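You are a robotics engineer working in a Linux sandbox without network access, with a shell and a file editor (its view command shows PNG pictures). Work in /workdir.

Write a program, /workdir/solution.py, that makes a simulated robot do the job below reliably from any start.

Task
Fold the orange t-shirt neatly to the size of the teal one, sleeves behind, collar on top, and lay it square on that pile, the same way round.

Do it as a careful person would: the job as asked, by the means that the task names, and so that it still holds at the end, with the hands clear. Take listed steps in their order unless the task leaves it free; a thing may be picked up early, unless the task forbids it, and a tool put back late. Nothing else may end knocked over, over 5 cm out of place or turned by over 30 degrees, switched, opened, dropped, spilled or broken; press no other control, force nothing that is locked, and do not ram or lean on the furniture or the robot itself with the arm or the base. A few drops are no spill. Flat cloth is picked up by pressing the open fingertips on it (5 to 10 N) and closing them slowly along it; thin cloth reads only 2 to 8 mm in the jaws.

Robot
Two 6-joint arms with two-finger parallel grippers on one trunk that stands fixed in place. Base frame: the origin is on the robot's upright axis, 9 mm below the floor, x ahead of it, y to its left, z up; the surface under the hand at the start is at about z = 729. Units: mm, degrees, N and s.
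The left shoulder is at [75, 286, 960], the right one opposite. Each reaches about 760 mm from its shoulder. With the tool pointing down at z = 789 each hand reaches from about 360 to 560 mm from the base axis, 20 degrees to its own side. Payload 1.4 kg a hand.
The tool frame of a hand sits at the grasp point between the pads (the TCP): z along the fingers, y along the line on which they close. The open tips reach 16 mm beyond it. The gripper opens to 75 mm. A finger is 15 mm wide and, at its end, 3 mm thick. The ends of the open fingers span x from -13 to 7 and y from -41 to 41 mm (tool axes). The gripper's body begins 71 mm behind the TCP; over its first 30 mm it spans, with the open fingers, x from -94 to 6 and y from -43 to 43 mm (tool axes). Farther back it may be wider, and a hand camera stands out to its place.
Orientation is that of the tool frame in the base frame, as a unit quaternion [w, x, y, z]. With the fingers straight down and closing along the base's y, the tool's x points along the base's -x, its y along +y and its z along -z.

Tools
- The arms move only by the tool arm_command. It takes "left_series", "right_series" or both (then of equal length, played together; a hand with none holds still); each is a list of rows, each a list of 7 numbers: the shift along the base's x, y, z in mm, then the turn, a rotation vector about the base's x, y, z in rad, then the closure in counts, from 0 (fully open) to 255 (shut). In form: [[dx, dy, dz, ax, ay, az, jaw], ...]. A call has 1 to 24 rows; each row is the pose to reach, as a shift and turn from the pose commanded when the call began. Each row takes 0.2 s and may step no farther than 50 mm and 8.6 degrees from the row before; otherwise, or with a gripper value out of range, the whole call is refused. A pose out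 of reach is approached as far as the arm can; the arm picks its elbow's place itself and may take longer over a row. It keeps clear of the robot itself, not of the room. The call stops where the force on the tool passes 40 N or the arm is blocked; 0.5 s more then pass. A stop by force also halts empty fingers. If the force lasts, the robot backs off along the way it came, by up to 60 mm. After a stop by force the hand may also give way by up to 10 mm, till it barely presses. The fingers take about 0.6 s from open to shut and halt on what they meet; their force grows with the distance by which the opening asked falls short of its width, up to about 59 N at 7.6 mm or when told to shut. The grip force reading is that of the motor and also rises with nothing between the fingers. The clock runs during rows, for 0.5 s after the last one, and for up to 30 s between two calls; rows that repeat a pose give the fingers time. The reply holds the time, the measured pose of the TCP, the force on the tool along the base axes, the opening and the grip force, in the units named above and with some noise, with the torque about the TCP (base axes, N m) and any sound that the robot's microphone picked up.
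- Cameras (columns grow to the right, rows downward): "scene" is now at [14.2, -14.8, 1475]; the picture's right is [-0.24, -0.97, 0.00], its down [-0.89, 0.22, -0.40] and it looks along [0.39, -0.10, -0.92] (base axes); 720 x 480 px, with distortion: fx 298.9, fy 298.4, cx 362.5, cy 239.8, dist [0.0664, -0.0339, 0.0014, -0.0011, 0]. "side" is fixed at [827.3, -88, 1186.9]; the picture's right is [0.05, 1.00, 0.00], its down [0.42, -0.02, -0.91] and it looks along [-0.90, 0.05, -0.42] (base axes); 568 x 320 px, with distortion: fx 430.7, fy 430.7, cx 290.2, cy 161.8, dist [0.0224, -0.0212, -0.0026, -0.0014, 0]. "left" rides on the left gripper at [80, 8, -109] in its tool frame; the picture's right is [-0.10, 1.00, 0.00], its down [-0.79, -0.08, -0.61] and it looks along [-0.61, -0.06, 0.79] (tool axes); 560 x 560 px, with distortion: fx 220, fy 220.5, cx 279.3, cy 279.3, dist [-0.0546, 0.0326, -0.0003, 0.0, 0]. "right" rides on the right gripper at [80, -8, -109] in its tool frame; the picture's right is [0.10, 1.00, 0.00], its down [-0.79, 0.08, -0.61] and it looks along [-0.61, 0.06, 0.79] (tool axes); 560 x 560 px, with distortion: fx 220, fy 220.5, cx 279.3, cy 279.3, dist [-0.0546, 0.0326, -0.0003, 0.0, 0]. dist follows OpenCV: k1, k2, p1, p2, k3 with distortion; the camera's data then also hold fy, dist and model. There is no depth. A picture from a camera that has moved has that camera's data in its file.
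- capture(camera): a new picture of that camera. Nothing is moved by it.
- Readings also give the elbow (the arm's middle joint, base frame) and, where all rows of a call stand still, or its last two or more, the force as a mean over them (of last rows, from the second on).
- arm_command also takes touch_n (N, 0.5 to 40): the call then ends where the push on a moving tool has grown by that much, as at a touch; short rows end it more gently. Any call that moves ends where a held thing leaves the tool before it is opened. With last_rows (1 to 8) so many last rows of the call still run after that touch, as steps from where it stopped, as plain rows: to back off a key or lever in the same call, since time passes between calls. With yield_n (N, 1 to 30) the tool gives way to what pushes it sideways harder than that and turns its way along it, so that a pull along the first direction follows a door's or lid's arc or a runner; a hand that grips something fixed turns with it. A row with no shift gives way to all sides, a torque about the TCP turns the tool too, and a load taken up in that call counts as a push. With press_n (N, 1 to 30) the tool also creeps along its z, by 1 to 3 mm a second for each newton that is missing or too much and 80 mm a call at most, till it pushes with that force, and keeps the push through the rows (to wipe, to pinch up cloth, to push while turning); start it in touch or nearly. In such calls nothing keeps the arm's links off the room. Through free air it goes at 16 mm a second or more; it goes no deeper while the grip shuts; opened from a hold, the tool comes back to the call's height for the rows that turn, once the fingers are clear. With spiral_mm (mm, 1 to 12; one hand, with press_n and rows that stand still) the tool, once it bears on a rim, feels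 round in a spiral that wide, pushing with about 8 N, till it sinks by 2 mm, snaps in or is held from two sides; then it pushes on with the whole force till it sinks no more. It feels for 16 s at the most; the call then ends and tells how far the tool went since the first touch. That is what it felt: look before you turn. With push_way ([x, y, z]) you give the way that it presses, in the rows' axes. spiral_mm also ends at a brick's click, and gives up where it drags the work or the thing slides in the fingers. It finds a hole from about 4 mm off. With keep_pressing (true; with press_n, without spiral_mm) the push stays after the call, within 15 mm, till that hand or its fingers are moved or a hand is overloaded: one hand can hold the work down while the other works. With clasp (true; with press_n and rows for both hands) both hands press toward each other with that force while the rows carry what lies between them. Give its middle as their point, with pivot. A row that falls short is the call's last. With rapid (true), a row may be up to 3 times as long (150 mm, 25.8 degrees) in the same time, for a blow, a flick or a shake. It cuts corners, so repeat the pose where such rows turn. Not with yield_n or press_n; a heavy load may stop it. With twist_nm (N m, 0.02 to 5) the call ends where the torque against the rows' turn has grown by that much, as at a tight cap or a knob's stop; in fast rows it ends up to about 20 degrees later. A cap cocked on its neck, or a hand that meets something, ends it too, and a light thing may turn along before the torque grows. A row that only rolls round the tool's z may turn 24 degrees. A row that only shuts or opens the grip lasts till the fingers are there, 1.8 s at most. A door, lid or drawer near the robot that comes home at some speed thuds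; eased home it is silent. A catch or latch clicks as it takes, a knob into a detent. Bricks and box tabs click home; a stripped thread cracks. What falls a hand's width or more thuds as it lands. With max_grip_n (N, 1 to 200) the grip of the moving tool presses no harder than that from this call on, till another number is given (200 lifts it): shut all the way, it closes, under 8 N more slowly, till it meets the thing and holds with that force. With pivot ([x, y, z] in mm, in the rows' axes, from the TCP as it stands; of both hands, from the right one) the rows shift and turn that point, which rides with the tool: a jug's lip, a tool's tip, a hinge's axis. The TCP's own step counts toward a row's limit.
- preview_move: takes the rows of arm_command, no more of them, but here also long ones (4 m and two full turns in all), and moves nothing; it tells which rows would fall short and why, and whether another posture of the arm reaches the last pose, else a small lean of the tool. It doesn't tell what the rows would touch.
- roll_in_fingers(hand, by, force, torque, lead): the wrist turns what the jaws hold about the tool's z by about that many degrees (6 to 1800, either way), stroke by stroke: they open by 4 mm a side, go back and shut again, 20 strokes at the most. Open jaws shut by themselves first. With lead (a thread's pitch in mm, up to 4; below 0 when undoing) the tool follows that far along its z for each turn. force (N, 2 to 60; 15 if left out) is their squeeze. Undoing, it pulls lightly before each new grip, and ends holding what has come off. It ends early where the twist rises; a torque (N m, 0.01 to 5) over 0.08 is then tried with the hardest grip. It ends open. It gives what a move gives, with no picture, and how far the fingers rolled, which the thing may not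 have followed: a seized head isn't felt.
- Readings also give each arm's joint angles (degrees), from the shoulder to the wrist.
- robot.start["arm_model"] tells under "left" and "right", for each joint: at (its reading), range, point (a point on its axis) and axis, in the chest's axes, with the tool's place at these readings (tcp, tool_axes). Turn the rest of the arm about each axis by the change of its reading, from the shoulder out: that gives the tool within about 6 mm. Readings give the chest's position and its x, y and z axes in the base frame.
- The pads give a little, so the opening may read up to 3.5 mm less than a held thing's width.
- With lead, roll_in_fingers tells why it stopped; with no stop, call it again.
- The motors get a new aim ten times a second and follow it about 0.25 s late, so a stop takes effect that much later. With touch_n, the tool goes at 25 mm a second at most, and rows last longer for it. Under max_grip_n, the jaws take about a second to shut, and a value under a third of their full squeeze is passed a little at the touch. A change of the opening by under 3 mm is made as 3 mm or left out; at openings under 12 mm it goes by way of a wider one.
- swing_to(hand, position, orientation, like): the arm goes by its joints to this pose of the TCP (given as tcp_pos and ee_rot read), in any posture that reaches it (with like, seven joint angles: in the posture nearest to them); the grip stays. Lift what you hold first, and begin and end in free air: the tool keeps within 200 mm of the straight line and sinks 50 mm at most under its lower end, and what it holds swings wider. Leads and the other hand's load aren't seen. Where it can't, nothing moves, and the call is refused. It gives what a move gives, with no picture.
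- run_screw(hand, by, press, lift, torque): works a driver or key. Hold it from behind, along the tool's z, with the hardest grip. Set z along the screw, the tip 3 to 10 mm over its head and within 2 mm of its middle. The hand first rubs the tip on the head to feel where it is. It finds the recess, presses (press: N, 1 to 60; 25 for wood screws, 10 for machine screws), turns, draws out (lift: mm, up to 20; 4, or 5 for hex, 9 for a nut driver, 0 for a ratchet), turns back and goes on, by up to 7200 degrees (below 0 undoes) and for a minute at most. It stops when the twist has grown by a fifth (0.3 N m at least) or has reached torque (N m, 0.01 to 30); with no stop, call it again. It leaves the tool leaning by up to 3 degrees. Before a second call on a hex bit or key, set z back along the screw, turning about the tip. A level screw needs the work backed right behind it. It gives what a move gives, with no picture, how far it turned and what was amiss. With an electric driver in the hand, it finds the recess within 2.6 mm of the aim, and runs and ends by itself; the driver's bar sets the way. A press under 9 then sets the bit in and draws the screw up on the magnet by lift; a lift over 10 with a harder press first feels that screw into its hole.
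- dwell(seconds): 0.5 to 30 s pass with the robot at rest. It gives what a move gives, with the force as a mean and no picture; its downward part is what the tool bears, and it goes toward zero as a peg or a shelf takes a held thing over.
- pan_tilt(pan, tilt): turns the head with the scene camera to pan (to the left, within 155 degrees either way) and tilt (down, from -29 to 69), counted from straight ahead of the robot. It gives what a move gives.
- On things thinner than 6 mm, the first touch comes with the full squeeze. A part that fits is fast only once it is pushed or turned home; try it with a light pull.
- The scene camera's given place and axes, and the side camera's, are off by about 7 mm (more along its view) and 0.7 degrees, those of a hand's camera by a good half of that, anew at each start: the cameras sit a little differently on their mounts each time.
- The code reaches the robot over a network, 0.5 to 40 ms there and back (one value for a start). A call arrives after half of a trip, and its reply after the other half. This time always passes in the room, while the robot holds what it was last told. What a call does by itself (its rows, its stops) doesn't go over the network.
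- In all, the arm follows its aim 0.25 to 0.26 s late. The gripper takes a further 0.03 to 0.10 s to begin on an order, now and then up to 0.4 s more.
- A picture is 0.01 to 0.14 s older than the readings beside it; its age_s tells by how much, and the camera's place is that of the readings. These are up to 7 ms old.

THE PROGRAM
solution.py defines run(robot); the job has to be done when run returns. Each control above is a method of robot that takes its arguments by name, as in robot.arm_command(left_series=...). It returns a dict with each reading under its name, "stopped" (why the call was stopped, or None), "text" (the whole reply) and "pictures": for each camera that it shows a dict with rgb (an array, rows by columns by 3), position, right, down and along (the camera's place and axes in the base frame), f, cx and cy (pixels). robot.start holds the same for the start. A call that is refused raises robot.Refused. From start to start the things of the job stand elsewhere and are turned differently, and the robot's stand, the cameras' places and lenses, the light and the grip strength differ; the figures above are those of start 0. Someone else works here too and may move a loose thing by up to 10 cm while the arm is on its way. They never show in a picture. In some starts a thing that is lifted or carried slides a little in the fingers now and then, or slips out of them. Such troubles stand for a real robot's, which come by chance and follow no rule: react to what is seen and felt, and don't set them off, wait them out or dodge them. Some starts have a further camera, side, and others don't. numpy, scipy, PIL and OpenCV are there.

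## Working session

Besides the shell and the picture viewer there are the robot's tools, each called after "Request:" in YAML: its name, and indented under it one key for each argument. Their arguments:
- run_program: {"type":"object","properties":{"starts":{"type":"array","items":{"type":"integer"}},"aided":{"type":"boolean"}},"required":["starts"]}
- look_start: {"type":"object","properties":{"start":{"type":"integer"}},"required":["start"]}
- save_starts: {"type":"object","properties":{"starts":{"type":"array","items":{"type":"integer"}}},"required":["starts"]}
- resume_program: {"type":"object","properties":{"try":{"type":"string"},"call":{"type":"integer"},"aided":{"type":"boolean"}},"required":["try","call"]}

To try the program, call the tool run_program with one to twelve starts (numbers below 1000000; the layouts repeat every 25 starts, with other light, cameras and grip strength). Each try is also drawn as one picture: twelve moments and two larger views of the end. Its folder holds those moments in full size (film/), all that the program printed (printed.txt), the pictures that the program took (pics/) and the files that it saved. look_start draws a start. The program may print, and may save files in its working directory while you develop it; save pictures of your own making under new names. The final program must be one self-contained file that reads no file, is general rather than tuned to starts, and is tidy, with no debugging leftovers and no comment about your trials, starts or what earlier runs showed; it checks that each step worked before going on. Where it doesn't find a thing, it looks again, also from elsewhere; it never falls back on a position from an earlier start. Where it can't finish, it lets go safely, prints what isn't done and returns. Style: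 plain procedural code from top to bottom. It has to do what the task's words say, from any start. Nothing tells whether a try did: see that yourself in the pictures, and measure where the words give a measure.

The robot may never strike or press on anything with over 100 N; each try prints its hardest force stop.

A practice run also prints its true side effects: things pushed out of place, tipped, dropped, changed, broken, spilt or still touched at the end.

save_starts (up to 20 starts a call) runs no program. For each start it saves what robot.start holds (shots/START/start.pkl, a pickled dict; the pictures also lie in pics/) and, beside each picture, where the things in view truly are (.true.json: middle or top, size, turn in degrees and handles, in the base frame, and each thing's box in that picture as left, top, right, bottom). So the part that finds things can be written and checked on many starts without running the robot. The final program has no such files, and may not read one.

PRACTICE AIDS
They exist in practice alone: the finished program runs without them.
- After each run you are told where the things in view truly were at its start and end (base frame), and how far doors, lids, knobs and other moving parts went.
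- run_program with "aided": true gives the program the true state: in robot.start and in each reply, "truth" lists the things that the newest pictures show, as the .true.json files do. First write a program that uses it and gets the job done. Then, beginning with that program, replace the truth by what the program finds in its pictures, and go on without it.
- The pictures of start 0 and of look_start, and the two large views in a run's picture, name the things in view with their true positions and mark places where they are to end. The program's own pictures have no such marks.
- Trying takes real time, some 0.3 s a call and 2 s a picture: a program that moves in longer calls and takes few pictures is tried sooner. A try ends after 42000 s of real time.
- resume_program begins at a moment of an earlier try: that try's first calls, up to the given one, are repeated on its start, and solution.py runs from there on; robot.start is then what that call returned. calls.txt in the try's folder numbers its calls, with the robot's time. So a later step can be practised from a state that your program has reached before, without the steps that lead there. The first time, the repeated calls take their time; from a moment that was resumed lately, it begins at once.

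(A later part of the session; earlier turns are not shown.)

```bash
cd /workdir/dev; cat c_hands.py
```

```text
# ---------------------------------------------------------------- handling cloth
# A route is a list of points (u, v, height over the table) for a fingertip, in the frame of a pose.

def every(*values):
    """All combinations of the values, one to a row."""
    return np.stack(np.meshgrid(*values), -1).reshape(-1, len(values)).astype(float)


WRIST_ANGLES = every(np.arange(-49, 106, 7), np.arange(-36, 37, 12), np.arange(-110, 111, 10))
WRIST_TURNS = tool_rot(0, WRIST_ANGLES[:, 0], WRIST_ANGLES[:, 1]) @ turned(UP, WRIST_ANGLES[:, 2])
GRIP_YAWS, GRIP_LEANS = every(np.arange(-180, 180, 5), np.arange(-35, 46, 5)).T
GRIP_ROTS = tool_rot(GRIP_YAWS, GRIP_LEANS)
CLEARANCE = 22.0  # between the arms
OUT_OF_REACH = 260.0  # grips that cost more are not tried
LAY_POSES = every(np.arange(180, 761, 20), np.arange(-420, 421, 20), np.arange(-180, 180, 5))


def above(job, place, height):
    return at(place, job["table_z"] + height)


def strain(job, hand, tip, rots):
    """A penalty for orientations that bring a joint near its end or the hand near shelf, table or pile."""
    pos = tip - rots @ TIP
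    balls, radii = ball_places(pos, rots), HAND_BALLS[:, 3]
    shelf = np.linalg.norm(over(abs(balls - SHELF_MIDDLE), SHELF_HALF), axis=-1) - radii
    ground = job["table_z"] + PILE_HEIGHT * (outside_box(balls[..., :2], job["pile"], PILE_SIZE) < radii)
    height = (balls[..., 2] - radii - ground)[..., 2:]
    return 40 * over(4, joint_room(hand, pos, rots)) + 20 * over(24, shelf.min(-1)) + 20 * over(4, height.min(-1))


def orientations(job, hand, tip, wished, other, care=10):
    """The orientations that a hand can take at a place, and their costs beside the other hand's stance."""
    options = np.concatenate([turned(UP, heading(tip - BASE[hand])) @ WRIST_TURNS, wished[None]])
    cost = strain(job, hand, tip, options) + angle_between(options, wished)[:, 0]
    room = room_between(arm_balls(hand, tip - options @ TIP, options), arm_balls(OTHER[hand], *other[:2]))
    return options, cost + care * (over(-room) + 0.3 * over(CLEARANCE, room))


def reachable_path(job, hand, wishes, other_path, care):
    """Stances that follow the wished fingertip places exactly and their orientations as well as the arm can."""
    rots, cost, layers = job["aim"][hand][1][None], np.zeros(1), []
    for (tip, wished, _), other in zip(wishes, other_path):
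        options, own = orientations(job, hand, tip, wished, other, care)
        near = np.argsort(own + 20 * over(angle_between(options, rots[cost.argmin()])[:, 0], 45))[:350]
        step = angle_between(options[near], rots)
        total = cost + 0.08 * step ** 2 + 5 * over(step, 20) + 1000 * over(step, 45)
        rots, cost = options[near], total.min(1) + own[near]
        layers.append((rots, total.argmin(1)))
    choice, path = cost.argmin(), []
    for (tip, _, gap), (rots, before) in zip(wishes[::-1], layers[::-1]):
        path.insert(0, stance_at(tip, rots[choice], gap))
        choice = before[choice]
    return path


def carry(job, waypoints, steps):
    """Takes the fingertips through waypoints (place, wished orientation), each leg at its step per row."""
    wishes = {hand: [(tip_of(job["aim"][hand]), *job["aim"][hand][1:])] for hand in waypoints}
    for leg, step in enumerate(steps):
        goals = {hand: (*points[leg], job["aim"][hand][2]) for hand, points in waypoints.items()}
        count = max(rows_needed(wishes[hand][-1], goals[hand], step, 12) for hand in goals)
        for hand in goals:
            wishes[hand] += line(wishes[hand][-1], goals[hand], count)
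    paths = {hand: [stance_at(*wish) for wish in path[1:]] for hand, path in wishes.items()}
    for hand, care in list(zip(2 * list(wishes), (1, 10, 10)))[2 - len(wishes):]:
        other_path = paths.get(OTHER[hand], itertools.repeat(job["aim"][OTHER[hand]]))
        paths[hand] = reachable_path(job, hand, wishes[hand][1:], other_path, care)
    return play(job, paths)


def holds(job, hand):
    return job["aim"][hand][2] == 0 and job["reply"][hand + "_grip_width"] > 0.6


def follow(job, pose, routes, rots, steps):
    """Carries the cloth along routes. False if a hand lost it or was stopped."""
    waypoints = {hand: [(above(job, place, max(point[2], ground_at(job, place) + 12)), rots[hand])
                        for place, point in zip(placed(route, pose), route)] for hand, route in routes.items()}
    return carry(job, waypoints, steps) and all(holds(job, hand) for hand in routes)


def give_of(hand, place):
    """How the soft arm gives at this place, outward and up, under a push of about 7 N."""
    outward = place - BASE[hand][:2]
    distance = np.linalg.norm(outward)
    return at(np.interp(distance, [300, 480, 600, 660], [3, 8, 23, 29]) * unit(outward), 19 * (distance / 450) ** 2)


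def pressing_cost(job, hand, place):
    """For each of GRIP_ROTS, a penalty for coming down at this place and pressing there."""
    tip = above(job, place, ground_at(job, place))
    return (strain(job, hand, tip, GRIP_ROTS) + strain(job, hand, tip + 50 * UP, GRIP_ROTS) + 0.02 * GRIP_LEANS ** 2
            + 40 * over(1, joint_room(hand, tip - give_of(hand, place) - GRIP_ROTS @ TIP, GRIP_ROTS)))


def choose_grips(job, spots, weight):
    """For each hand's (place, heading to close along): the cost and the grips (place, orientation)."""
    options = {hand: (np.zeros(1), None, arm_balls(hand, *job["aim"][hand][:2])[None]) for hand in HANDS}
    for hand, (place, axis) in spots.items():
        tip = above(job, place, ground_at(job, place))
        cost = (pressing_cost(job, hand, place) + weight * abs(wrap(2 * (GRIP_YAWS + 90 - axis))) / 2
                + 0.1 * abs(wrap(GRIP_YAWS + SIDE[hand] * 50)))
        best = np.argsort(cost)[:250]
        options[hand] = cost[best], GRIP_ROTS[best], arm_balls(hand, tip - GRIP_ROTS[best] @ TIP, GRIP_ROTS[best])
    left, right = options.values()
    total = left[0][:, None] + right[0] + 10 * over(CLEARANCE, room_between(left[2][:, None], right[2]))
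    if len(spots) == 2:
        total += 4 * over(spots["right"][0][1] - spots["left"][0][1], 70)
    picks = dict(zip(HANDS, np.unravel_index(total.argmin(), total.shape)))
    return total.min(), {hand: (spots[hand][0], options[hand][1][picks[hand]]) for hand in spots}


def grips_for(job, spots, weight):
    """Gives one or two spots to the hands that suit them best, in the spots' order. None if out of reach."""
    cost, grips = cheapest(choose_grips(job, dict(zip(hands, spots)), weight)
                           for hands in itertools.permutations(HANDS, len(spots)))
    return grips if cost < OUT_OF_REACH else None


def crossing_cost(left, right, room=190):
    """A penalty for places of the two hands at which one comes near or across the other's arm."""
    cost = 0
    for hand, own, other in (("left", left, right), ("right", right, left)):
        arm = unit(own - BASE[hand][:2])
        apart = other - own
        aside = SIDE[hand] * (arm[..., 1] * apart[..., 0] - arm[..., 0] * apart[..., 1])
        cost = cost + 3 * over(room, np.where((arm * apart).sum(-1) > 0, np.linalg.norm(apart, axis=-1), aside))
    return cost


def reach_cost(hand, places, height=None):
    """A penalty for places where a hand can hardly hold cloth at this height, or (no height) pinch it."""
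    far = 590 if height is None else np.interp(height, [0, 100, 240, 430, 560], [670, 720, 745, 725, 660])
    distance = np.linalg.norm(places - BASE[hand][:2], axis=-1)
    near = 275 if height is None else np.interp(height, [100, 400], [245, 210])
    return (0.3 * over(distance, far - 60) + 2 * over(distance, far) + 6 * over(distance, far + 30)
            + 3 * over(near, places[..., 0]) + 2 * over(near, distance))


def pinch_cost(one, other):
    """A penalty for two places that the hands can hardly pinch together."""
    return np.minimum(*(reach_cost("left", left) + reach_cost("right", right) + crossing_cost(left, right)
                        for left, right in ((one, other), (other, one))))


def free_room(job, places):
    """How far places are from the table's edge and from the pile."""
    return np.minimum(-outside_box(places, job["table"], TABLE_SIZE), outside_box(places, job["pile"], PILE_SIZE))


def ground_cost(job, footprint, poses=LAY_POSES):
    """For each pose, a penalty for points (u, v) of the cloth that come near the pile or the table's edge."""
    cost = 0
    for point in footprint:
        places = placed(point, poses)
        cost = cost + (over(40, outside_box(places, job["pile"], PILE_SIZE)) ** 2
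                       + 0.3 * over(30 + outside_box(places, job["table"], TABLE_SIZE)) ** 2)
    return np.sqrt(cost)


def route_cost(routes, room=180):
    """For each of LAY_POSES, a penalty for routes that the hands can hardly follow; no height means a pinch."""
    cost = 0
    for points in zip(*routes.values()):
        places = {hand: placed(point, LAY_POSES) for hand, point in zip(routes, points)}
        cost = cost + sum(reach_cost(hand, places[hand], *point[2:]) for hand, point in zip(routes, points))
        if len(places) == 2:
            cost += crossing_cost(places["left"], places["right"], room)
    return cost


def side_by_side(hands, span, profile):
    """Routes of two hands, the first on the left, along a profile of (v, height)."""
    return {hand: [(side * span / 2, *point) for point in profile] for hand, side in zip(hands, (1, -1))}


def cheapest(choices):
    return min(choices, key=lambda choice: choice[0])


def ground_at(job, place):
    return PILE_HEIGHT if outside_box(place, job["pile"], PILE_SIZE) < 10 else 0.0


def firm_ground(job, place):
    """Whether a hand can press here, clear of the edges of the table and the pile."""
    return outside_box(place, job["table"], TABLE_SIZE) < -15 and not -20 < outside_box(place, job["pile"], PILE_SIZE) < 24


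def hover(job, grips, gap):
    """Brings the hands over their grips, opened by gap. False if the robot stopped on the way."""
    goals = {hand: stance_at(above(job, place, 135), rot, gap) for hand, (place, rot) in grips.items()}
    for hand, (place, rot) in grips.items():
        tip, other = tip_of(goals[hand]), goals.get(OTHER[hand], job["aim"][OTHER[hand]])
        options, cost = orientations(job, hand, tip, rot, other)
        goals[hand] = stance_at(tip, options[cost.argmin()], gap)
    return travel(job, goals)


def bite(job):
    """How far inside an edge to pinch: farther after each miss."""
    return 12.0 + 4 * min(job["misses"], 3)


def pinch(job, grips, gap=34):
    """Presses the open fingertips on the cloth and shuts them. True if every hand holds it.

    After a miss the fingers open wider, press harder and rock to one side or the other.
    """
    gap, force = gap + 4 * min(job["misses"], 3), 1 + 0.15 * min(job["misses"], 3)
    rock = turned([1, 0, 0], (0, 5, -5)[job["misses"] % 3])
    if not hover(job, grips, gap):
        park(job)
        return False
    waypoints, pressed = {}, {}
    for hand, (place, rot) in grips.items():
        ground = above(job, place, ground_at(job, place))
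        waypoints[hand] = [(ground + height * UP, rot) for height in (50, 24)]
        pressed[hand] = [stance_at(ground + height * UP - push * force * give_of(hand, place), rot @ rock, gap)
                         for height, push in ((16, 0), (9, 0), (3, 0), (3, 0.5), (3, 1))]
    if carry(job, waypoints, [45, 26]):
        play(job, pressed)
        if not job["reply"]["stopped"] and set_gap(job, grips, 0) and all(holds(job, hand) for hand in grips):
            job["misses"] = 0
            return True
    job["misses"] += 1
    let_go(job, grips)
    return False


def let_go(job, hands, gap=32):
    """Opens the hands, draws them up out of the cloth and parks both arms."""
    set_gap(job, hands, gap)
    waypoints = {}
    for hand in hands:
        tip, rot = tip_of(job["aim"][hand]), job["aim"][hand][1]
        clear = tip + 60 * unit(UP - rot[:, 2])
        waypoints[hand] = [(clear, rot), (np.maximum(clear, [290, -np.inf, job["table_z"] + 170]), rot)]
    carry(job, waypoints, [25, 60])
    park(job)
```

```bash
cd /workdir/dev; cat d_steps.py
```

```text
# ---------------------------------------------------------------- getting to know the place

def search(job, find):
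    """Looks for something, turning the head if it doesn't show straight ahead. Gives it and the picture."""
    for pan, tilt in [(0, 60), (-35, 60), (35, 60), (0, 45), (-70, 55), (70, 55)]:
        if job["head"] != (pan, tilt):
            job["reply"] = job["robot"].pan_tilt(pan=pan, tilt=tilt)
            job["head"] = (pan, tilt)
        picture = look(job)
        found = find(job, picture)
        if found is not None:
            break
    return found, picture


def see_shirt(job, height=6.0):
    """The outline of the shirt, taken to lie this high, and the picture. Also notes where the pile is now."""
    outline, picture = search(job, lambda job, picture: find_shirt(job, picture, height))
    if outline is None:
        raise LookupError("the orange t-shirt was not found")
    if all(job["aim"][hand][2] > 0 for hand in HANDS) and depth_in(outline, job["pile"][:2]) < -40:
        pile = find_pile(job, picture)
        if pile is not None:
            if np.linalg.norm(pile - job["pile"]) > 10:
                job["plans"].clear()
            job["pile"] = pile
    return outline, picture


def feel_table(job, outline):
    """Finds the table's height by lowering a hand on a bare spot until it is held up."""
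    spots = every(np.arange(320, 561, 20), np.arange(-500, 501, 20))
    room = np.minimum(free_room(job, spots), [-depth_in(outline, spot) for spot in spots])
    costs = np.array([abs(np.linalg.norm(spots - BASE[hand][:2], axis=-1) - 440) + 5 * over(100, room) for hand in HANDS])
    which, k = np.unravel_index(costs.argmin(), costs.shape)
    hand, spot = HANDS[which], spots[k]
    rot = tool_rot(heading(spot - BASE[hand][:2]), 15)
    travel(job, {hand: stance_at(above(job, spot, 140), rot, 30)})
    play(job, {hand: [stance_at(above(job, spot, height), rot, 30) for height in (100, 65, 45, 36, 28, 20, 12)]})
    for start in range(4, -60, -16):
        play(job, {hand: [stance_at(above(job, spot, height), rot, 30) for height in (start, start - 8)]})
        reached = tip_of(measured(job, hand))[2]
        if job["reply"]["stopped"] or reached > tip_of(job["aim"][hand])[2] + 12:
            job["table_z"] = reached - 5
            break
    let_go(job, [hand])


def calibrate_camera(job, outline):
    """Finds how the scene camera sits on its mount by showing it the fingertips over the table."""
    sightings = []
    for x, y, yaw in [(400, 580, 35), (340, 350, 10), (570, 290, 0), (490, 110, 0), (310, 130, 0)]:
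        places = {hand: np.array([x, SIDE[hand] * y]) for hand in HANDS}
        rots = {hand: tool_rot(SIDE[hand] * yaw, np.interp(x, [400, 570], [0, 15])) for hand in HANDS}
        high = {hand: stance_at(above(job, places[hand], 145), rots[hand], 75) for hand in HANDS}
        travel(job, high)
        picture = look(job)
        sightings += [find_fingertip(picture, *measured(job, hand), -SIDE[hand]) for hand in HANDS]
        low = {hand: stance_at(above(job, places[hand], 70), rots[hand], 75)
               for hand in HANDS if depth_in(outline, places[hand]) < -70}
        if low:
            play(job, {hand: line(high[hand], low[hand], 3) for hand in low})
            picture = look(job)
            sightings += [find_fingertip(picture, *measured(job, hand), -SIDE[hand]) for hand in low]
            travel(job, high)
    park(job)
    tips, pixels, scores = map(np.array, zip(*sightings))
    weights = np.clip(scores - 0.5, 0, 1)[:, None]

    def misses(fix):
        return np.r_[(weights * (project(corrected(picture, fix), tips) - pixels)).ravel(),
                     fix / [6, 6, 10, 0.6, 0.6, 0.6]]

    job["camera_fix"] = least_squares(misses, np.zeros(6), loss="soft_l1").x


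def survey(job):
    """Finds the pile, the table and its height."""
    for calibrated in (False, True):
        job["pile"], picture = search(job, find_pile)
        if job["pile"] is None:
            raise LookupError("the pile of folded shirts was not found")
        job["table"] = find_table(job, picture)
        if not calibrated:
            outline, _ = see_shirt(job)
            feel_table(job, outline)
            calibrate_camera(job, outline)


# ---------------------------------------------------------------- spreading the shirt out

def turned_grips(grips, hands, pose):
    """The grips' orientations, set upright, once they are side by side in the pose's frame, the first on the left."""
    first, second = (grips[hand][0] for hand in hands)
    turn = pose[2] + 90 - heading(first - second)
    return {hand: tool_rot(heading(rot[:, 1]) - 90 + turn) for hand, (_, rot) in grips.items()}


def lift_taut(job, grips, height):
    """Lifts two grips over the table and draws them apart until the cloth is taut. Gives their span, or None."""
    left, right = (grips[hand][0] for hand in HANDS)
    span = np.linalg.norm(left - right) - 15
    poses = every(np.arange(400, 561, 20), np.arange(-120, 121, 20), np.arange(-20, 21, 5))
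    edge = sum(over(60 + outside_box(placed([u, 0], poses), job["table"], TABLE_SIZE)) for u in (-220, 0, 220))
    pose = poses[np.argmin(edge + np.linalg.norm((poses - [460, 0, 0]) * [1, 1, 4], axis=-1) ** 2 / 150)]
    raised = {hand: [(above(job, place, rise), rot) for rise in (60, 160)] for hand, (place, rot) in grips.items()}
    rots = turned_grips(grips, HANDS, pose)
    for hand in HANDS:
        raised[hand].append((above(job, placed([SIDE[hand] * span / 2, 0], pose), height), rots[hand]))
    holding = carry(job, raised, [35, 55, 70])
    while holding and span < 600:
        reached = np.linalg.norm(tip_of(measured(job, "left")) - tip_of(measured(job, "right")))
        if span - reached > 22:
            return reached - 0.35 * (span - reached)
        span += 40
        rots = {hand: job["aim"][hand][1] for hand in HANDS}
        holding = follow(job, pose, {hand: [(SIDE[hand] * span / 2, 0, height)] for hand in HANDS}, rots, [40])
    return None


def trail_out(job, hand):
    """Lifts the shirt by one hand and lays it down drawn out, so that each hand can reach an end."""
    route = [(0, 330, 560), (0, 400, 500), (0, 40, 70), (0, 0, 15)]
    cost = route_cost({hand: route}) + 2 * ground_cost(job, every([-50, 50], [0, 150, 300, 450]))
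    pose = LAY_POSES[np.argmin(cost + pinch_cost(LAY_POSES[:, :2], placed([0, 430], LAY_POSES)))]
    tip, rot = tip_of(job["aim"][hand]), tool_rot(heading(pose[:2] - BASE[hand][:2]), 15)
    rise = (*local(tip[:2], pose), max(200, tip[2] - job["table_z"]))
    follow(job, pose, {hand: [rise] + route}, {hand: rot}, [50, 70, 30, 55, 25])
    job["laid_by"] = []
    let_go(job, [hand])


def set_down(job):
    """After a slip or a stop: lays down what is still held and parks the arms."""
    holding = [hand for hand in HANDS if holds(job, hand)][:1]
    idle = [hand for hand in HANDS if hand not in holding]
    if not holding:
        let_go(job, [hand for hand in HANDS if job["aim"][hand][2] == 0] or HANDS)
        return
    let_go(job, idle)
    trail_out(job, holding[0])


def hanging_length(job):
    """How far the shirt hangs down from the hands, as the scene camera sees it."""
    picture = look(job)
    left, right = (tip_of(measured(job, hand)) for hand in HANDS)
    drops = np.arange(0.0, 500, 5)
    sheet = np.linspace(left, right, 60) - drops[:, None, None] * UP
    pixels = project(picture, sheet).astype(np.float32)
    cloth = is_orange(cv2.remap(picture["rgb"], pixels[..., 0], pixels[..., 1], cv2.INTER_LINEAR).astype(float))
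    return np.clip(drops[cloth.sum(1) > 2].max(initial=0) + 20, 320, 460)


def corner_grips(job, outline):
    """Grips on two far-apart corners, other than the two that the shirt was last laid down by; or None."""
    spots = [(corner + (bite(job) + 6) * inward, heading(inward)) for corner, inward in find_corners(outline)]
    spots = [spot for spot in spots if firm_ground(job, spot[0])]

    def worth(pair):
        repeated = all(any(np.linalg.norm(spot[0] - place) < 70 for place in job["laid_by"]) for spot in pair)
        return np.linalg.norm(pair[0][0] - pair[1][0]) - 300 * repeated

    pairs = sorted(itertools.combinations(spots, 2), key=worth, reverse=True)
    pairs = [pair for pair in pairs if worth(pair) > np.clip(0.75 * worth(pairs[0]), 150, 250)]
    return next(filter(None, (grips_for(job, pair, 0.3) for pair in pairs)), None)


def hem_grips(job, outline):
    """Grips on both corners of the hem, the left corner's first; None if they don't show or are out of reach."""
    hem, job["hem"] = find_hem(outline) if job["hem"] is None else job["hem"], None
    if hem is None:
        return None
    inwards = hem[2] + np.array([-45, 45])
    spots = list(zip(hem_corners(outline, hem) + (bite(job) + 8) * way(inwards), inwards))
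    choices = [choose_grips(job, dict(zip(hands, spots)), 0.3) for hands in itertools.permutations(HANDS)]
    choices = [(cost + 2 * plan_lays(job, tuple(grips))[0], grips) for cost, grips in choices if cost < OUT_OF_REACH]
    return cheapest(choices)[1] if choices and all(firm_ground(job, place) for place, _ in spots) else None


def plan_open_lay(job, span, drop):
    """The pose and the routes by which a shirt that hangs down this far is laid flat, its lower corners within reach."""
    choices = []
    for run, end_span in itertools.product((drop - 60, drop + 10), {span, min(span, 330)}):
        length = min(run + 30, drop)
        footprint = np.r_[every([-160, -80, 0, 80, 160], np.linspace(-10, length, 4)), every([-0.5, 0.5], [0, 1]) * [end_span, 90]]
        ends = [placed([u, length], LAY_POSES) for u in (150, -150)]
        lying = (5 * ground_cost(job, footprint) + pinch_cost(*ends) + sum(2 * over(70, free_room(job, end)) for end in ends)
                 + 2 * (drop - run) + 0.6 * (span - end_span))
        for hands in itertools.permutations(HANDS):
            high = side_by_side(hands, span, [(run, drop + 45), (run - 10, drop)])
            low = side_by_side(hands, end_span, [(60, 55), (30, 18), (0, 12)])
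            routes = {hand: high[hand] + low[hand] for hand in hands}
            cost = lying + route_cost(routes)
            choices.append((cost.min(), LAY_POSES[cost.argmin()], routes))
    return cheapest(choices)[1:]


def lay_open(job, grips, span):
    """Lays the shirt, which hangs between the hands, flat behind them and lets go."""
    pose, routes = plan_open_lay(job, span, hanging_length(job))
    if follow(job, pose, routes, turned_grips(grips, routes, pose), [60, 20, 50, 30, 20]):
        job["laid_by"] = [placed(route[-1], pose) for route in routes.values()]
        let_go(job, HANDS)
    else:
        set_down(job)


def draw_nearer(job, outline):
    """Takes the outermost bit of the shirt that one hand can reach and trails it out between the arms."""
    middle = outline.mean(0)
    edges = sorted(outline[::8], key=lambda place: -np.linalg.norm(place - middle))
    for deeper, edge in itertools.product((6, 40), edges):
        inward = unit(middle - edge)
        place = edge + (bite(job) + deeper) * inward
        grips = firm_ground(job, place) and grips_for(job, [(place, heading(inward))], 0.3)
        if grips:
            if pinch(job, grips):
                trail_out(job, *grips)
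            return


def take_by_hem(job):
    """Lifts the shirt by its hem and gives the grips and their span; or spreads it out further and gives None."""
    outline, _ = see_shirt(job)
    print("STEP")
    by_hem = hem_grips(job, outline)
    grips = by_hem or corner_grips(job, outline)
    if not grips:
        draw_nearer(job, outline)
    elif pinch(job, grips):
        span = lift_taut(job, grips, 500 if by_hem else 480)
        if span is None:
            set_down(job)
        elif 255 < span < 330 and (by_hem or hanging_length(job) > 400):
            return grips, span
        else:
            lay_open(job, grips, span)
    return None
```

```bash
cd /workdir/dev; cat e_fold.py
```

```text
# ---------------------------------------------------------------- folding the sides
# The shirt hangs by the corners of its hem and its top is laid down, front up. One hand keeps its corner, the
# other takes the shoulder on that side. Laid face down by these two, that side falls over the back.
# In both lays the first of the hands is on the pose's left; side is 1 if that one keeps its corner, else -1.

COLLAR_LAY = [(130, 480), (20, 400), (-150, 290), (-310, 220)]
SIDE_LAY = [(420, 405), (70, 50), (35, 18), (0, 12)]
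SIDE_SPAN = 372.0  # from the hem's corner to the grip on the shoulder
SHOULDER_GRIP = 102.0  # from the middle line
KEEPER_REST = np.array([185.0, -300.0, 130.0])


def arc(start, end, rise):
    """A route over which an edge is turned from one point (u, v) to another."""
    turns = np.linspace(0, np.pi, 7)[1:]
    return np.c_[start + np.outer(1 - np.cos(turns), np.subtract(end, start)) / 2, 14 + rise * over(np.sin(turns)) ** 1.6]


def turn_over(job, grips, pose, routes, onward):
    """Carries an edge over and lets go of it while moving onward, which uncurls it. False if it was lost before."""
    rots = {hand: rot for hand, (_, rot) in grips.items()}
    done = follow(job, pose, routes, rots, [28] * len(routes["left"]))
    if done:
        set_gap(job, HANDS, 20)
        follow(job, pose, {hand: route[-1] + onward + np.outer([0, 40], UP) for hand, route in routes.items()}, rots, [15, 25])
    let_go(job, HANDS, 20)
    return done


def plan_lays(job, hands):
    """The cost, the side and the poses of the collar's lay and the face-down lay that suit the table best."""
    if hands in job["plans"]:
        return job["plans"][hands]
    choices = []
    for side in (1, -1):
        keeper, other = hands[::side]
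        first = (route_cost(side_by_side(hands, SHIRT_WIDTH, COLLAR_LAY))
                 + 2 * route_cost({keeper: [KEEPER_REST * [side, 1, 1]], other: [(side * SHOULDER_GRIP, -35)]})
                 + 4 * ground_cost(job, every([-170, -60, 60, 170], [0, -120]))
                 + 1.5 * over(abs((LAY_POSES[:, :2] * way(LAY_POSES[:, 2] + 90)).sum(-1)), 40))
        footprint = np.r_[every([-225, -120, -15, 90, 190], [5, 100, 190, 280]), [(-165, 350), (-90, 320)]]
        second = (route_cost(side_by_side(hands, SIDE_SPAN, SIDE_LAY[::3]))
                  + 2 * route_cost({keeper: [(side * 160, 270)], other: [(-side * 155, 330)]})
                  + 6 * ground_cost(job, footprint * [side, 1]))
        choices.append((0.3 * first.min() + second.min(), side, LAY_POSES[first.argmin()], LAY_POSES[second.argmin()]))
    return job["plans"].setdefault(hands, cheapest(choices))


def lay_collar(job, grips, span):
    """Lays the shirt's top down until it lies smooth and front up. Gives the order of the hands and the plan."""
    hands = tuple(grips)
    for attempt in range(4):
        cost, side, pose, next_pose = plan_lays(job, hands)
        upright = turned_grips(grips, hands, pose)
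        splayed = {hand: turned(at(way(pose[2]), 0), tilt) @ upright[hand] for hand, tilt in zip(hands, (-25, 25))}
        if not (follow(job, pose, side_by_side(hands, span, COLLAR_LAY[:1]), upright, [45])
                and follow(job, pose, side_by_side(hands, span, COLLAR_LAY[1:]), splayed, [40, 45, 35])):
            set_down(job)
            return None
        outline, picture = see_shirt(job)
        neck, width, misfit = find_neck(outline, pose)
        mark = collar_mark(picture, neck, job["table_z"] + 6)
        print("PLAN collar %.0f w%.0f m%.2f" % (misfit, width, mark), np.r_[placed([0, -100], neck), neck[2]], local(neck[:2], pose), pose, side)
        front = misfit < 60 and 84 < width < 116 and mark > 0.5
        if front and cost < plan_lays(job, hands[::-1])[0] + 150:
            return hands, side, pose, next_pose
        carry(job, {hand: [(above(job, tip_of(job["aim"][hand]), 490), upright[hand])] for hand in HANDS}, [55])
        if front:
            change_hands(job, grips, span, hands)
            return None
        if misfit > 110 and attempt > 0:
            break
        if mark < 0.4:
            hands = hands[::-1]
    lay_open(job, grips, span)
    return None


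def change_hands(job, grips, span, hands):
    """Lays the shirt down sideways, so that each hand can take the hem's corner that the other has held."""
    routes = side_by_side(hands, span, [(280, 483), (270, 438), (190, 200), (60, 55), (30, 18), (0, 12)])
    cost = (route_cost(routes, 135) + 5 * route_cost(side_by_side(hands[::-1], span, [(0,)]), 135)
            + 3 * ground_cost(job, every([-160, -55, 55, 160], [0, 100, 200])))
    pose = LAY_POSES[cost.argmin()]
    print("change", cost.min(), pose)
    if follow(job, pose, routes, turned_grips(grips, hands, pose), [50, 20, 50, 50, 30, 20]):
        job["hem"] = pose
        let_go(job, HANDS)
    else:
        set_down(job)


def take_shoulder(job, hand, side, pose):
    """Pinches the shoulder where its side is to fold. Gives the grip, or None."""
    for _ in range(3):
        outline, _ = see_shirt(job)
        neck, width, cost = find_neck(outline, pose)
        print("PLAN neck %.0f w%.0f" % (cost, width), np.r_[placed([0, -100], neck), neck[2]], local(neck[:2], pose))
        u = side * SHOULDER_GRIP
        place = placed([u, np.clip(edge_along(outline, neck, u, True), -45, -10) - bite(job) - 3], neck)
        cost, grips = choose_grips(job, {hand: (place, neck[2] + 90)}, 2.0)
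        if cost < OUT_OF_REACH and pinch(job, grips, 32):
            return grips[hand]
    return None


def fold_first_side(job, grips, hands, side, pose, next_pose):
    """Lays the shirt face down with one side over its back. False if a hand lost its hold."""
    keeper, other = hands[::side]
    rest, rots = KEEPER_REST * [side, 1, 1], turned_grips(grips, hands, pose)
    let_go(job, [other])
    shoulder = follow(job, pose, {keeper: [rest]}, rots, [40]) and take_shoulder(job, other, side, pose)
    if shoulder:
        grips = {keeper: (placed(rest, pose), rots[keeper]), other: shoulder}
        rots = turned_grips(grips, hands, next_pose)
        raised = {keeper: [(above(job, grips[keeper][0], height), grips[keeper][1]) for height in (130, 190, 330)],
                  other: [(above(job, shoulder[0], height), shoulder[1]) for height in (60, 190, 330)]}
        corner = np.array([side * SIDE_SPAN / 2, 0])
        if (carry(job, raised, [35, 55, 55])
                and follow(job, next_pose, side_by_side(hands, SIDE_SPAN, SIDE_LAY[:1]), rots, [45])
                and follow(job, next_pose, side_by_side(hands, SIDE_SPAN, SIDE_LAY[1:]), rots, [65, 30, 20])
                and follow(job, next_pose, {keeper: arc(corner, corner + [-side * 2, 118], 55)}, rots, [25] * 6)):
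            let_go(job, HANDS)
            return True
    set_down(job)
    return False


def measure_half_folded(outline, side, pose):
    """Of the shirt as the face-down lay at this pose leaves it: the neck's pose, and how far from it the fold is."""
    expected = np.r_[placed([-side * 230, 90], pose), pose[2] - side * 95]
    neck, _, misfit = find_neck(outline, expected, NECK_MARKS[side * NECK_MARKS[:, 0] > -70])
    corner = outline[np.argmax(local(outline, neck) @ [side, -1])]
    neck[2] = heading(neck[:2] - corner + side * SHIRT_WIDTH / 2 * way(neck[2] + 90))
    fold = -(side * sides_at(outline, neck, [-60, -110, -160, -210])).min(1)
    print("PLAN S1 %.0f" % misfit, np.r_[placed([side * 60, -210], neck), neck[2]], fold, local(corner, neck))
    sound = misfit < 60 and local(corner, neck)[1] < 45 - SHIRT_LENGTH and 62 < fold.mean() < 104
    return neck, (fold.mean() if sound else None)


def fold_second_side(job, hands, side, pose):
    """Turns the other sleeve and side over the back. Gives the heading of the collar, or None."""
    keeper, other = hands[::side]
    for _ in range(3):
        outline, _ = see_shirt(job)
        neck, first_fold = measure_half_folded(outline, side, pose)
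        if first_fold is None:
            break
        points = local(outline, neck) * [side, 1]
        tip, corner = (points[np.argmax(points @ outward)] for outward in ([1, 0.45], [1, -1]))
        starts = {other: tip - bite(job) * np.array([1.4, 0.8]), keeper: corner - bite(job) * np.array([1.4, -1.0])}
        folds = {other: 102 + 0.6 * (86 - first_fold), keeper: 96}
        cost, grips = choose_grips(job, {hand: (placed(start * [side, 1], neck), neck[2] + 90)
                                         for hand, start in starts.items()}, 0.3)
        if cost < OUT_OF_REACH and pinch(job, grips, 32):
            routes = {hand: arc((u, v), (2 * folds[hand] - u, v), 0.85 * (u - folds[hand])) * [side, 1, 1]
                      for hand, (u, v) in starts.items()}
            return neck[2] if turn_over(job, grips, neck, routes, [-side * 45, 0, 8]) else None
    return None


# ---------------------------------------------------------------- folding in half

HALF_SPAN = 120.0
HALF_LINE = -224.0  # the grips on the shoulders are mirrored in this line
HALF_FOLD = np.array([(0.04, 52), (0.16, 112), (0.34, 147), (0.56, 140), (0.79, 91), (0.95, 43), (1, 30)])  # share, height
STRIP_MARKS = [(0, -85), (0, -335)]  # where the strip is pressed to slide it
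STRIP_MIDDLE, FOLDED_MIDDLE = (0, -210), (0, -335)


def measure_strip(outline, collar):
    """The pose of the strip's collar end, in line with the middles of both its ends; None if it is no neat strip."""
    pose = np.r_[outline.mean(0), collar]
    levels = np.array([-395.0, -370, -345, -110, -85, -60])
    for _ in range(3):
        pose[:2] = placed([0, local(outline, pose)[:, 1].max()], pose)
        slope, offset = np.polyfit(levels, sides_at(outline, pose, levels).mean(1), 1)
        pose = np.r_[placed([offset, 0], pose), pose[2] + np.degrees(np.arctan(slope))]
    width, length = np.ptp(local(outline, pose), axis=0)
    print("PLAN strip %.0f %.0f" % (width, length), np.r_[placed([0, -210], pose), pose[2]], np.ptp(sides_at(outline, pose, np.arange(-60, -401, -40)), axis=1))
    return pose if 150 < width < 210 and abs(length - SHIRT_LENGTH) < 35 else None


def between(start, goal, share, pivot=(0.0, 0.0)):
    """The pose part of the way to the goal, if the point pivot of the frame goes straight."""
    angle = start[..., 2] + share * wrap(goal[..., 2] - start[..., 2])
    middle = (1 - share) * placed(pivot, start) + share * placed(pivot, goal)
    origin = placed(np.negative(pivot), np.concatenate([middle, angle[..., None]], -1))
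    return np.concatenate([origin, angle[..., None]], -1)


def pressing_rots(job, hand, mark, poses):
    """The cost and the orientations in which a hand stays on a point of the cloth as this passes through poses."""
    places = placed(mark, poses)
    turns = np.round((poses[:, 2] - poses[0, 2]) / 5).astype(int)
    order = np.array([np.roll(np.arange(len(GRIP_ROTS)).reshape(-1, 72), -turn, 1) for turn in turns])
    costs = np.array([pressing_cost(job, hand, place)[picks] for place, picks in zip(places, order)])
    total = costs.min(1).mean(0) + 0.1 * abs(wrap(2 * (GRIP_YAWS[:72] - poses[0, 2])))
    yaw = total.argmin()
    return total[yaw], [GRIP_ROTS[picks[cost[:, yaw].argmin(), yaw]] for picks, cost in zip(order, costs)]


def slide(job, marks, poses):
    """Presses open fingertips on points of the folded shirt and slides it, as it lies, through the poses."""
    waypoints = {}
    for hand, mark in marks.items():
        places, rots = placed(mark, poses), pressing_rots(job, hand, mark, poses)[1]
        ground = ground_at(job, places[0])
        waypoints[hand] = ([(above(job, places[0], ground + 40), rots[0])]
                           + [(above(job, place, ground + 8) - 0.3 * give_of(hand, place), rot)
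                              for place, rot in zip(places, rots)]
                           + [(above(job, places[-1], ground + height), rots[-1]) for height in (6, 40, 130)])
    grips = {hand: (points[0][0][:2], points[0][1]) for hand, points in waypoints.items()}
    if hover(job, grips, 75) and carry(job, waypoints, [40, 10] + [15] * (len(poses) - 1) + [2, 18, 50]):
        park(job)
    else:
        let_go(job, marks, 75)


def plan_half_fold(job, strip, marks):
    """The best pose of the strip for carrying its collar away from the robot, over its hem."""
    footprint = every([-95, 0, 95], np.linspace(0, -440, 5))
    beside = plan_draw(job)[0]
    cost = (route_cost(side_by_side(HANDS[::-1], HALF_SPAN, [(-35, 0), (-400, 30), (-450, 30)]), 116)
            + 0.5 * route_cost({hand: [(*mark, 0)] for hand, mark in marks.items()}, 140)
            + 0.5 * abs(wrap(LAY_POSES[:, 2] - 180)) + 10 * over(abs(wrap(LAY_POSES[:, 2] - strip[2])), 125)
            + 0.15 * np.linalg.norm(placed(FOLDED_MIDDLE, LAY_POSES) - beside[:2], axis=-1))
    for share, weight in ((0.25, 2), (0.5, 2), (0.75, 2), (1, 6)):
        cost += weight * ground_cost(job, footprint, between(strip, LAY_POSES, share, STRIP_MIDDLE))
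    return LAY_POSES[cost.argmin()]


def fold_in_half(job, collar, ends):
    """Slides the strip to where both hands have room and folds it in half. Gives the collar's new heading, or None."""
    marks = dict(zip(ends, STRIP_MARKS))
    strip = measure_strip(see_shirt(job, 12)[0], collar)
    if strip is None:
        return None
    goal = plan_half_fold(job, strip, marks)
    slide(job, marks, np.array([between(strip, goal, share, STRIP_MIDDLE) for share in np.linspace(0, 1, 8)]))
    for _ in range(3):
        outline, _ = see_shirt(job, 12)
        strip = measure_strip(outline, goal[2])
        if strip is None:
            break
        starts = {hand: (u, np.clip(edge_along(outline, strip, u, True), -25, -10) - bite(job) - 2)
                  for hand, u in zip(HANDS, (-HALF_SPAN / 2, HALF_SPAN / 2))}
        cost, grips = choose_grips(job, {hand: (placed(start, strip), strip[2]) for hand, start in starts.items()}, 1.0)
        if cost < OUT_OF_REACH and pinch(job, grips):
            routes = {hand: np.array([(u, v + 2 * share * (HALF_LINE - v), height) for share, height in HALF_FOLD])
                      for hand, (u, v) in starts.items()}
            return strip[2] + 180 if turn_over(job, grips, strip, routes, [0, -48, -6]) else None
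    return None
```

```bash
cd /workdir/dev; cat f_run.py; cat dbg.py; cat build.sh; cat x_res.py; cat smoke.py; cat f2.sh
```

```text
# ---------------------------------------------------------------- stacking
# The folded shirt keeps its shape when it is drawn by one side, near the fold, along the line from its middle.

BESIDE_PILE = 228.0
# Where along its side it is pinched, how far ahead of the pile it starts, how much higher it is lifted, and a penalty.
DRAWS = [(-58, 165, 1.0, 0), (-40, 125, 1.05, 20), (-25, 95, 1.15, 40), (0, 40, 1.35, 90), (25, -20, 1.5, 150)]
DRAW_ROUTE = [(0.02, 0), (0.1, 48), (0.4, 73), (0.65, 63), (0.85, 36), (1, 10), (1, 0)]  # share of the way, rise
ON_PILE = PILE_HEIGHT + 10
FOLDED_MARK = (0, -25)  # where the folded shirt is pressed to slide it


def measure_folded(outline, collar):
    """The pose and size of the folded shirt whose collar points about this way, and how far anything sticks out."""
    shape = (FOLDED_SHAPE - FOLDED_SHAPE.min(0)) / np.ptp(FOLDED_SHAPE, axis=0) - 0.5

    def misses(guess):
        return distance_to(local(outline[::3], guess), shape * guess[3:])

    fits = [least_squares(misses, np.r_[outline.mean(0), collar + turn, PILE_SIZE], loss="soft_l1", f_scale=3, max_nfev=40)
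            for turn in (-25, 0, 25)]
    best = min(fits, key=lambda fit: fit.cost).x
    return best[:3], best[3:], outside_box(outline, best, best[3:]).max()


def pose_miss(pose, goal):
    return np.r_[local(pose[:2], goal), wrap(pose[2] - goal[2])]


def slide_folded(job, start, goal):
    """Slides the folded shirt toward the goal, round the pile if not on it, as far as one hand can. Gives its heading."""
    poses = np.array([between(start, goal, share) for share in np.linspace(0, 1, 10)])
    if not ground_at(job, start[:2]):
        points = local(poses[1:, :2], job["pile"])
        outward = points - np.clip(points, -PILE_SIZE / 2, PILE_SIZE / 2)
        points += over(130, np.linalg.norm(outward, axis=-1, keepdims=True)) * unit(outward)
        poses[1:, :2] = placed(points, job["pile"])
    _, hand, count = cheapest((pressing_rots(job, hand, FOLDED_MARK, poses[:count])[0] - 15 * count, hand, count)
                              for hand in HANDS for count in (10, 7, 4))
    slide(job, {hand: FOLDED_MARK}, poses[:count])
    return poses[count - 1, 2]


def draw_grip(job, hand, point, folded):
    """The cost and the orientation of a pinch at this point of the folded shirt's side, the outer finger lower."""
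    side, end = -np.sign(point[0]), placed(point, job["pile"])
    cost = (pressing_cost(job, hand, placed(point, folded)) + abs(wrap(2 * (GRIP_YAWS - folded[2] + side * 15))) / 2
            + np.minimum(strain(job, hand, above(job, end, ON_PILE), GRIP_ROTS), 150 + reach_cost(hand, end, ON_PILE)))
    return cost.min(), turned(at(way(folded[2] - side * 15), 0), side * 10) @ GRIP_ROTS[cost.argmin()]


def plan_draw(job):
    """The pose from which the folded shirt is best drawn onto the pile; the hand, the side, the pinch's v and the lift."""
    pile, choices = job["pile"], []
    side = 1 if local(job["table"][:2], pile)[0] > 0 else -1
    for (v, ahead, lift, penalty), hand in itertools.product(DRAWS, HANDS):
        start = np.r_[placed([side * BESIDE_PILE, ahead], pile), pile[2]]
        cost = draw_grip(job, hand, (side * (18 - PILE_SIZE[0] / 2), v), start)[0]
        choices.append((cost + penalty, start, (hand, side, v, lift)))
    return cheapest(choices)[1:]


def draw_onto_pile(job, folded, size, hand, side, v, lift):
    """Pinches the side next to the pile through all layers and draws the shirt up on top. False if the pinch missed."""
    pile, point = job["pile"], np.array([side * (18 - size[0] / 2), v])
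    place, rot = placed(point, folded), draw_grip(job, hand, point, folded)[1]
    if not pinch(job, {hand: (place, rot)}, 56):
        return False
    start = local(place, pile)
    route = [(*(start + share * (point - start)), ON_PILE + lift * rise) for share, rise in DRAW_ROUTE]
    follow(job, pile, {hand: route}, {hand: turned(UP, pile[2] - folded[2]) @ rot}, [20] * len(route))
    let_go(job, [hand], 50)
    return True


def lay_on_pile(job, collar):
    """Brings the folded shirt beside the pile and from there on top of it. False if it isn't neat enough for that."""
    for attempt in range(8):
        folded, size, jut = measure_folded(see_shirt(job, 12)[0], collar)
        start, draw = plan_draw(job)
        print("PLAN packet %.0f %.0f %.0f" % (*size, jut), folded, pose_miss(folded, start), draw)
        if np.any(abs(size - PILE_SIZE) > 32) or jut > 20:
            break
        if np.any(abs(pose_miss(folded, start)) > [25, 25, 5]) and attempt < 5:
            collar = slide_folded(job, folded, start)
        elif draw_onto_pile(job, folded, size, *draw):
            return True
    return False


def lies_neatly(job):
    """Whether the shirt lies square on the pile, the size of the others, with nothing sticking out."""
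    folded, size, jut = measure_folded(see_shirt(job, ON_PILE)[0], job["pile"][2])
    miss, excess = abs(pose_miss(folded, job["pile"])), abs(size - PILE_SIZE)
    print("PLAN top %.0f %.0f %.0f" % (*size, jut), job["pile"], pose_miss(folded, job["pile"]))
    return max(*(miss[:2] + excess / 2), *excess) < 25 and miss[2] < 8 and jut < 15


def take_off_pile(job):
    """Puts the shirt, which lies badly on the pile, back on the table."""
    for _ in range(4):
        outline, _ = see_shirt(job, ON_PILE)
        if depth_in(outline, job["pile"][:2]) > -60:
            draw_nearer(job, outline)


# ---------------------------------------------------------------- the job

PATIENCE = 300.0  # seconds after which no new attempt is begun


def fold_and_stack(job):
    """One attempt, from the shirt as it lies. Gives what is still not done, or None."""
    hold = take_by_hem(job)
    plan = hold and lay_collar(job, *hold)
    if not plan or not fold_first_side(job, hold[0], *plan):
        return "the t-shirt is not folded"
    hands, side, _, pose = plan
    collar = fold_second_side(job, hands, side, pose)
    if collar is None:
        return "the t-shirt's sides are not folded"
    collar = fold_in_half(job, collar, hands[::-side])
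    if collar is None:
        return "the t-shirt is not folded in half"
    if not lay_on_pile(job, collar):
        return "the t-shirt is not on the pile"
    if lies_neatly(job):
        return None
    if job["reply"]["clock"] < PATIENCE:
        take_off_pile(job)
    return "the t-shirt does not lie neatly on the pile"


def run(robot):
    job = {"robot": robot, "reply": robot.start, "adrift": set(), "camera_fix": np.zeros(6), "head": None,
           "table_z": 729.0, "pile": None, "hem": None, "laid_by": [], "plans": {}, "misses": 0}
    job["aim"] = {hand: (*measured(job, hand), 75) for hand in HANDS}
    try:
        park(job)
        survey(job)
        undone = fold_and_stack(job)
        while undone and job["reply"]["clock"] < PATIENCE:
            undone = fold_and_stack(job)
    except (LookupError, robot.Refused) as trouble:
        undone = f"the t-shirt is not on the pile ({trouble})"
        if any(job["aim"][hand][2] == 0 for hand in HANDS):
            set_down(job)
    print(f"Not done: {undone}." if undone else "The t-shirt lies folded on the pile.")

import time as _time
class _Spy:
    def __init__(s,r): s.r=r; s.start=r.start; s.Refused=r.Refused; s.truth={t['name']:t for t in r.start.get('truth') or []}; s.n=0
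    def __getattr__(s,name):
        def call(**k):
            t=_time.time(); s.n+=1; r=getattr(s.r,name)(**k)
            for x in r.get('truth') or []:
                o=s.truth.get(x['name']); s.truth[x['name']]=x
                if o and 'folded' in x['name'] and np.linalg.norm(np.subtract(o['centre'],x['centre']))>3: print('PILE MOVED',x['name'],o['centre'],x['centre'],o['yaw'],x['yaw'])
            if name=='capture':
                o=s.truth.get('orange t-shirt'); print('#%d capture'%s.n,k['camera'],(o['own_corners'],o['neck'],o['lies_open'],o['top_z']) if o else '')
            elif 'left_tcp_pos' in r:
                hs=[h for h in HANDS if h+'_series' in k or k.get('hand')==h]
                extra=[l[:230] for l in r['text'].split('\n') if not l.startswith(('left_','right_','chest','head','clock','left joints','right joints','stops so far'))]
                print('#%d t%.1f %s n%d'%(s.n,r['clock'],name[:5],len(k.get(hs[0]+'_series',[])) if hs else 0),*['| %s %s F%s w%.1f'%(h[0],np.round(r[h+'_tcp_pos']).astype(int),np.round(r[h+'_wrist_force']).astype(int),r[h+'_grip_width']) for h in hs],*(['!!']+extra if extra else []))
            return r
        return call
def _wrap(name,show):
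    f=globals()[name]
    def g(*a,**k):
        if show is None: print('>>',name)
        r=f(*a,**k)
        if show: print('<<',name,show(a,r))
        return r
    globals()[name]=g
for _n in ['take_off_pile','draw_nearer','set_down','lay_open','change_hands','fold_first_side','fold_second_side','fold_in_half','slide','draw_onto_pile']:
    if _n in globals(): _wrap(_n,None)
_wrap('pinch',lambda a,r:' '.join(['%s %s yaw%.0f lean%.0f'%(h[0],p.round(),heading(R[:,1])-90,np.degrees(np.arcsin(-R[2,0]))) for h,(p,R) in a[1].items()]+[str(r)]))
_wrap('lift_taut',lambda a,r:r and round(r)); _wrap('hanging_length',lambda a,r:r)
_wrap('hem_grips',lambda a,r:bool(r)); _wrap('corner_grips',lambda a,r:bool(r)); _wrap('fold_and_stack',lambda a,r:r)
_wrap('survey',lambda a,r:'\nSURVEY %s %s %s %s'%tuple(a[0][k] for k in('table_z','pile','table','camera_fix')))
_wrap('lay_collar',lambda a,r:r)
_wrap('lies_neatly',lambda a,r:(closeup(a[0],a[0]['pile'],'T','left' if a[0]['pile'][1]>0 else 'right'),r)[1])
_run=run
def run(robot):
    import sys, traceback
    np.set_printoptions(precision=2,suppress=True,linewidth=200)
    out=sys.stdout; sys.stdout=open('log.txt','w',buffering=1)
    try: _run(_Spy(robot))
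    except Exception:
        traceback.print_exc(file=sys.stdout); print(traceback.format_exc()[-200:],file=out)
    finally: sys.stdout.close(); sys.stdout=out
#!/bin/bash
cd /workdir/dev; cat [a-f]_*.py "$@" dbg.py > ../solution.py; python3 -c "import sys; sys.path.insert(0,'/workdir'); sys.dont_write_bytecode=True; import solution"

def resume(robot):
    job = {"robot": robot, "reply": robot.start, "adrift": set(HANDS), "head": (0,60), "laid_by": [], "misses": 0, "plans": {}, "hem": None}
    job.update({k:np.array(v) if isinstance(v,list) else v for k,v in SAVED.items()})
    job["aim"] = {hand: (*measured(job, hand), 0 if robot.start[hand+'_grip_width']<15 else 32) for hand in HANDS}
    print('None', job["table_z"], job["pile"], job["table"], job["camera_fix"])
    return job

def snap(job,*cams):
    for c in cams:
        try: job['robot'].capture(camera=c)
        except job['robot'].Refused: pass

def closeup(job,pose,name,hand='right',height=PILE_HEIGHT+15):
    target=above(job,pose[:2],height); best=[]
    for up,off in itertools.product((290,250,220),(0,40,80)):
        eye=target+up*UP+at(off*unit(np.array([430,BASE[hand][1]])-pose[:2]),0)
        pos=eye-GRIP_ROTS@np.array([80,SIDE[hand]*8,-109.])
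        c=strain(job,hand,pos+GRIP_ROTS@TIP,GRIP_ROTS)+abs(GRIP_LEANS+25)+abs(250-up)/6+off/3+.1*abs(wrap(GRIP_YAWS-heading(pose[:2]-BASE[hand][:2])))+5*over(GRIP_LEANS,-5)
        best.append((c.min(),pos[c.argmin()],GRIP_ROTS[c.argmin()]))
    best=cheapest(best)
    travel(job,{hand:(best[1],best[2],75)}); snap(job,hand); print('CLOSE',name,pose,height); park(job)
    print('TRUTH',{k:{a:b for a,b in t.items() if a not in('name','box')} for k,t in job['robot'].truth.items() if 'shirt' in k})

def seq(job,*n,cams=('scene',)):
    for c in cams: snap(job,c); print('SEQ',*n)

"""dry run of the folding steps on a kinematic robot with synthetic outlines"""
exec(open('S.py').read())
L=pickle.load(open('layouts.pkl','rb')); _print=print
def print(*a,**k): pass
class R:
    def __init__(r): r.p={h:(*pose_for(h,[SIDE[h]*62,0,100,70,0,0]),32) for h in HANDS}; r.reset()
    def reset(r): r.room=999; r.lim=99; r.dev=0
    def rep(r):
        d={'text':'','stopped':None}
        for h,(p,Rm,g) in r.p.items():
            x,y,z,w=Rotation.from_matrix(Rm).as_quat(); d.update({h+'_tcp_pos':p,h+'_ee_rot':[w,x,y,z],h+'_grip_width':max(g,2)})
        return d
    def arm_command(r,rapid=False,**k):
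        B={h:arm_balls(h,*r.p[h][:2]) for h in HANDS}
        for h in HANDS:
            if h+'_series' in k:
                rows=np.array(k[h+'_series']); p,Rm,g=r.p[h]; Rs=Rotation.from_rotvec(rows[:,3:6]).as_matrix()@Rm
                r.lim=min(r.lim,joint_room(h,p+rows[:,:3],Rs).min()); B[h]=arm_balls(h,p+rows[:,:3],Rs); r.p[h]=(p+rows[-1,:3],Rs[-1],75*(1-rows[-1,6]/255))
        r.room=min(r.room,room_between(*B.values()).min()); return r.rep()
def dense(P): P=np.asarray(P,float); return np.vstack([np.linspace(a,b,int(np.linalg.norm(a-b)/2)+2)[:-1] for a,b in zip(P,np.roll(P,-1,0))])
top=[(0,-12),(29,-9),(47,0),(62,-15)]; FULL=top+[(140,-40),(252,-93),(198,-177),(150,-172),(151,-428)]; NARROW=top+[(90,-23),(84,-428)]
def shape(a,b): return np.vstack([a,np.array(b)[::-1]*[-1,1]])
W={}
see_shirt=lambda job,h=0:(dense(placed(W["shape"],W["pose"])),None); seq=lambda *a:0
_slide=slide
def slide(job,marks,poses): _slide(job,marks,poses); W['pose']=poses[-1]; W['n']+=1
_cg=choose_grips
def choose_grips(*a): r=_cg(*a); W['c'].append(int(r[0])); return r
_lg=let_go
def let_go(job,hands,*a): W['t']=[int(np.degrees(np.arccos(-.99999*job['aim'][h][1][2,2]))) for h in hands]; _lg(job,hands,*a)
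def rep(n): _print('| %s c%s r%.0f j%.0f t%s'%(n,W['c'][:2],r.room,r.lim,W.get('t')),end=' '); r.reset(); W['c']=[]

collar_mark=lambda *a:0.8; hanging_length=lambda j:350
_lt=lift_taut
def lift_taut(*a): _lt(*a); return 290
r=R(); job=dict(L[0],robot=r,reply=r.rep(),aim=dict(r.p),adrift=set(),misses=0,laid_by=[],hem=None,plans={}); W.update(c=[],n=0,shape=shape(FULL,FULL),pose=np.array([720,0,0.]))
o=see_shirt(job)[0]; g=corner_grips(job,o*.5+[200,0]); pinch(job,g); lay_open(job,g,lift_taut(job,g,480)); draw_nearer(job,o); hold=take_by_hem(job); W['pose']=job['plans'][HANDS][2]
_print(lay_collar(job,*hold)); change_hands(job,*hold,HANDS); take_by_hem(job); set_down(job); take_off_pile(job); lies_neatly(job); _print('ok')
#!/bin/bash
cd /workdir/dev; export OMP_NUM_THREADS=1; python3 fake2.py "$1[::2]" > /tmp/fa.txt 2>&1 & python3 fake2.py "$1[1::2]" > /tmp/fb.txt 2>&1; wait; if grep -q Traceback /tmp/fa.txt; then tail -8 /tmp/fa.txt; else cat /tmp/fa.txt /tmp/fb.txt | sed 's/, /,/g' | sort -n; fi
```

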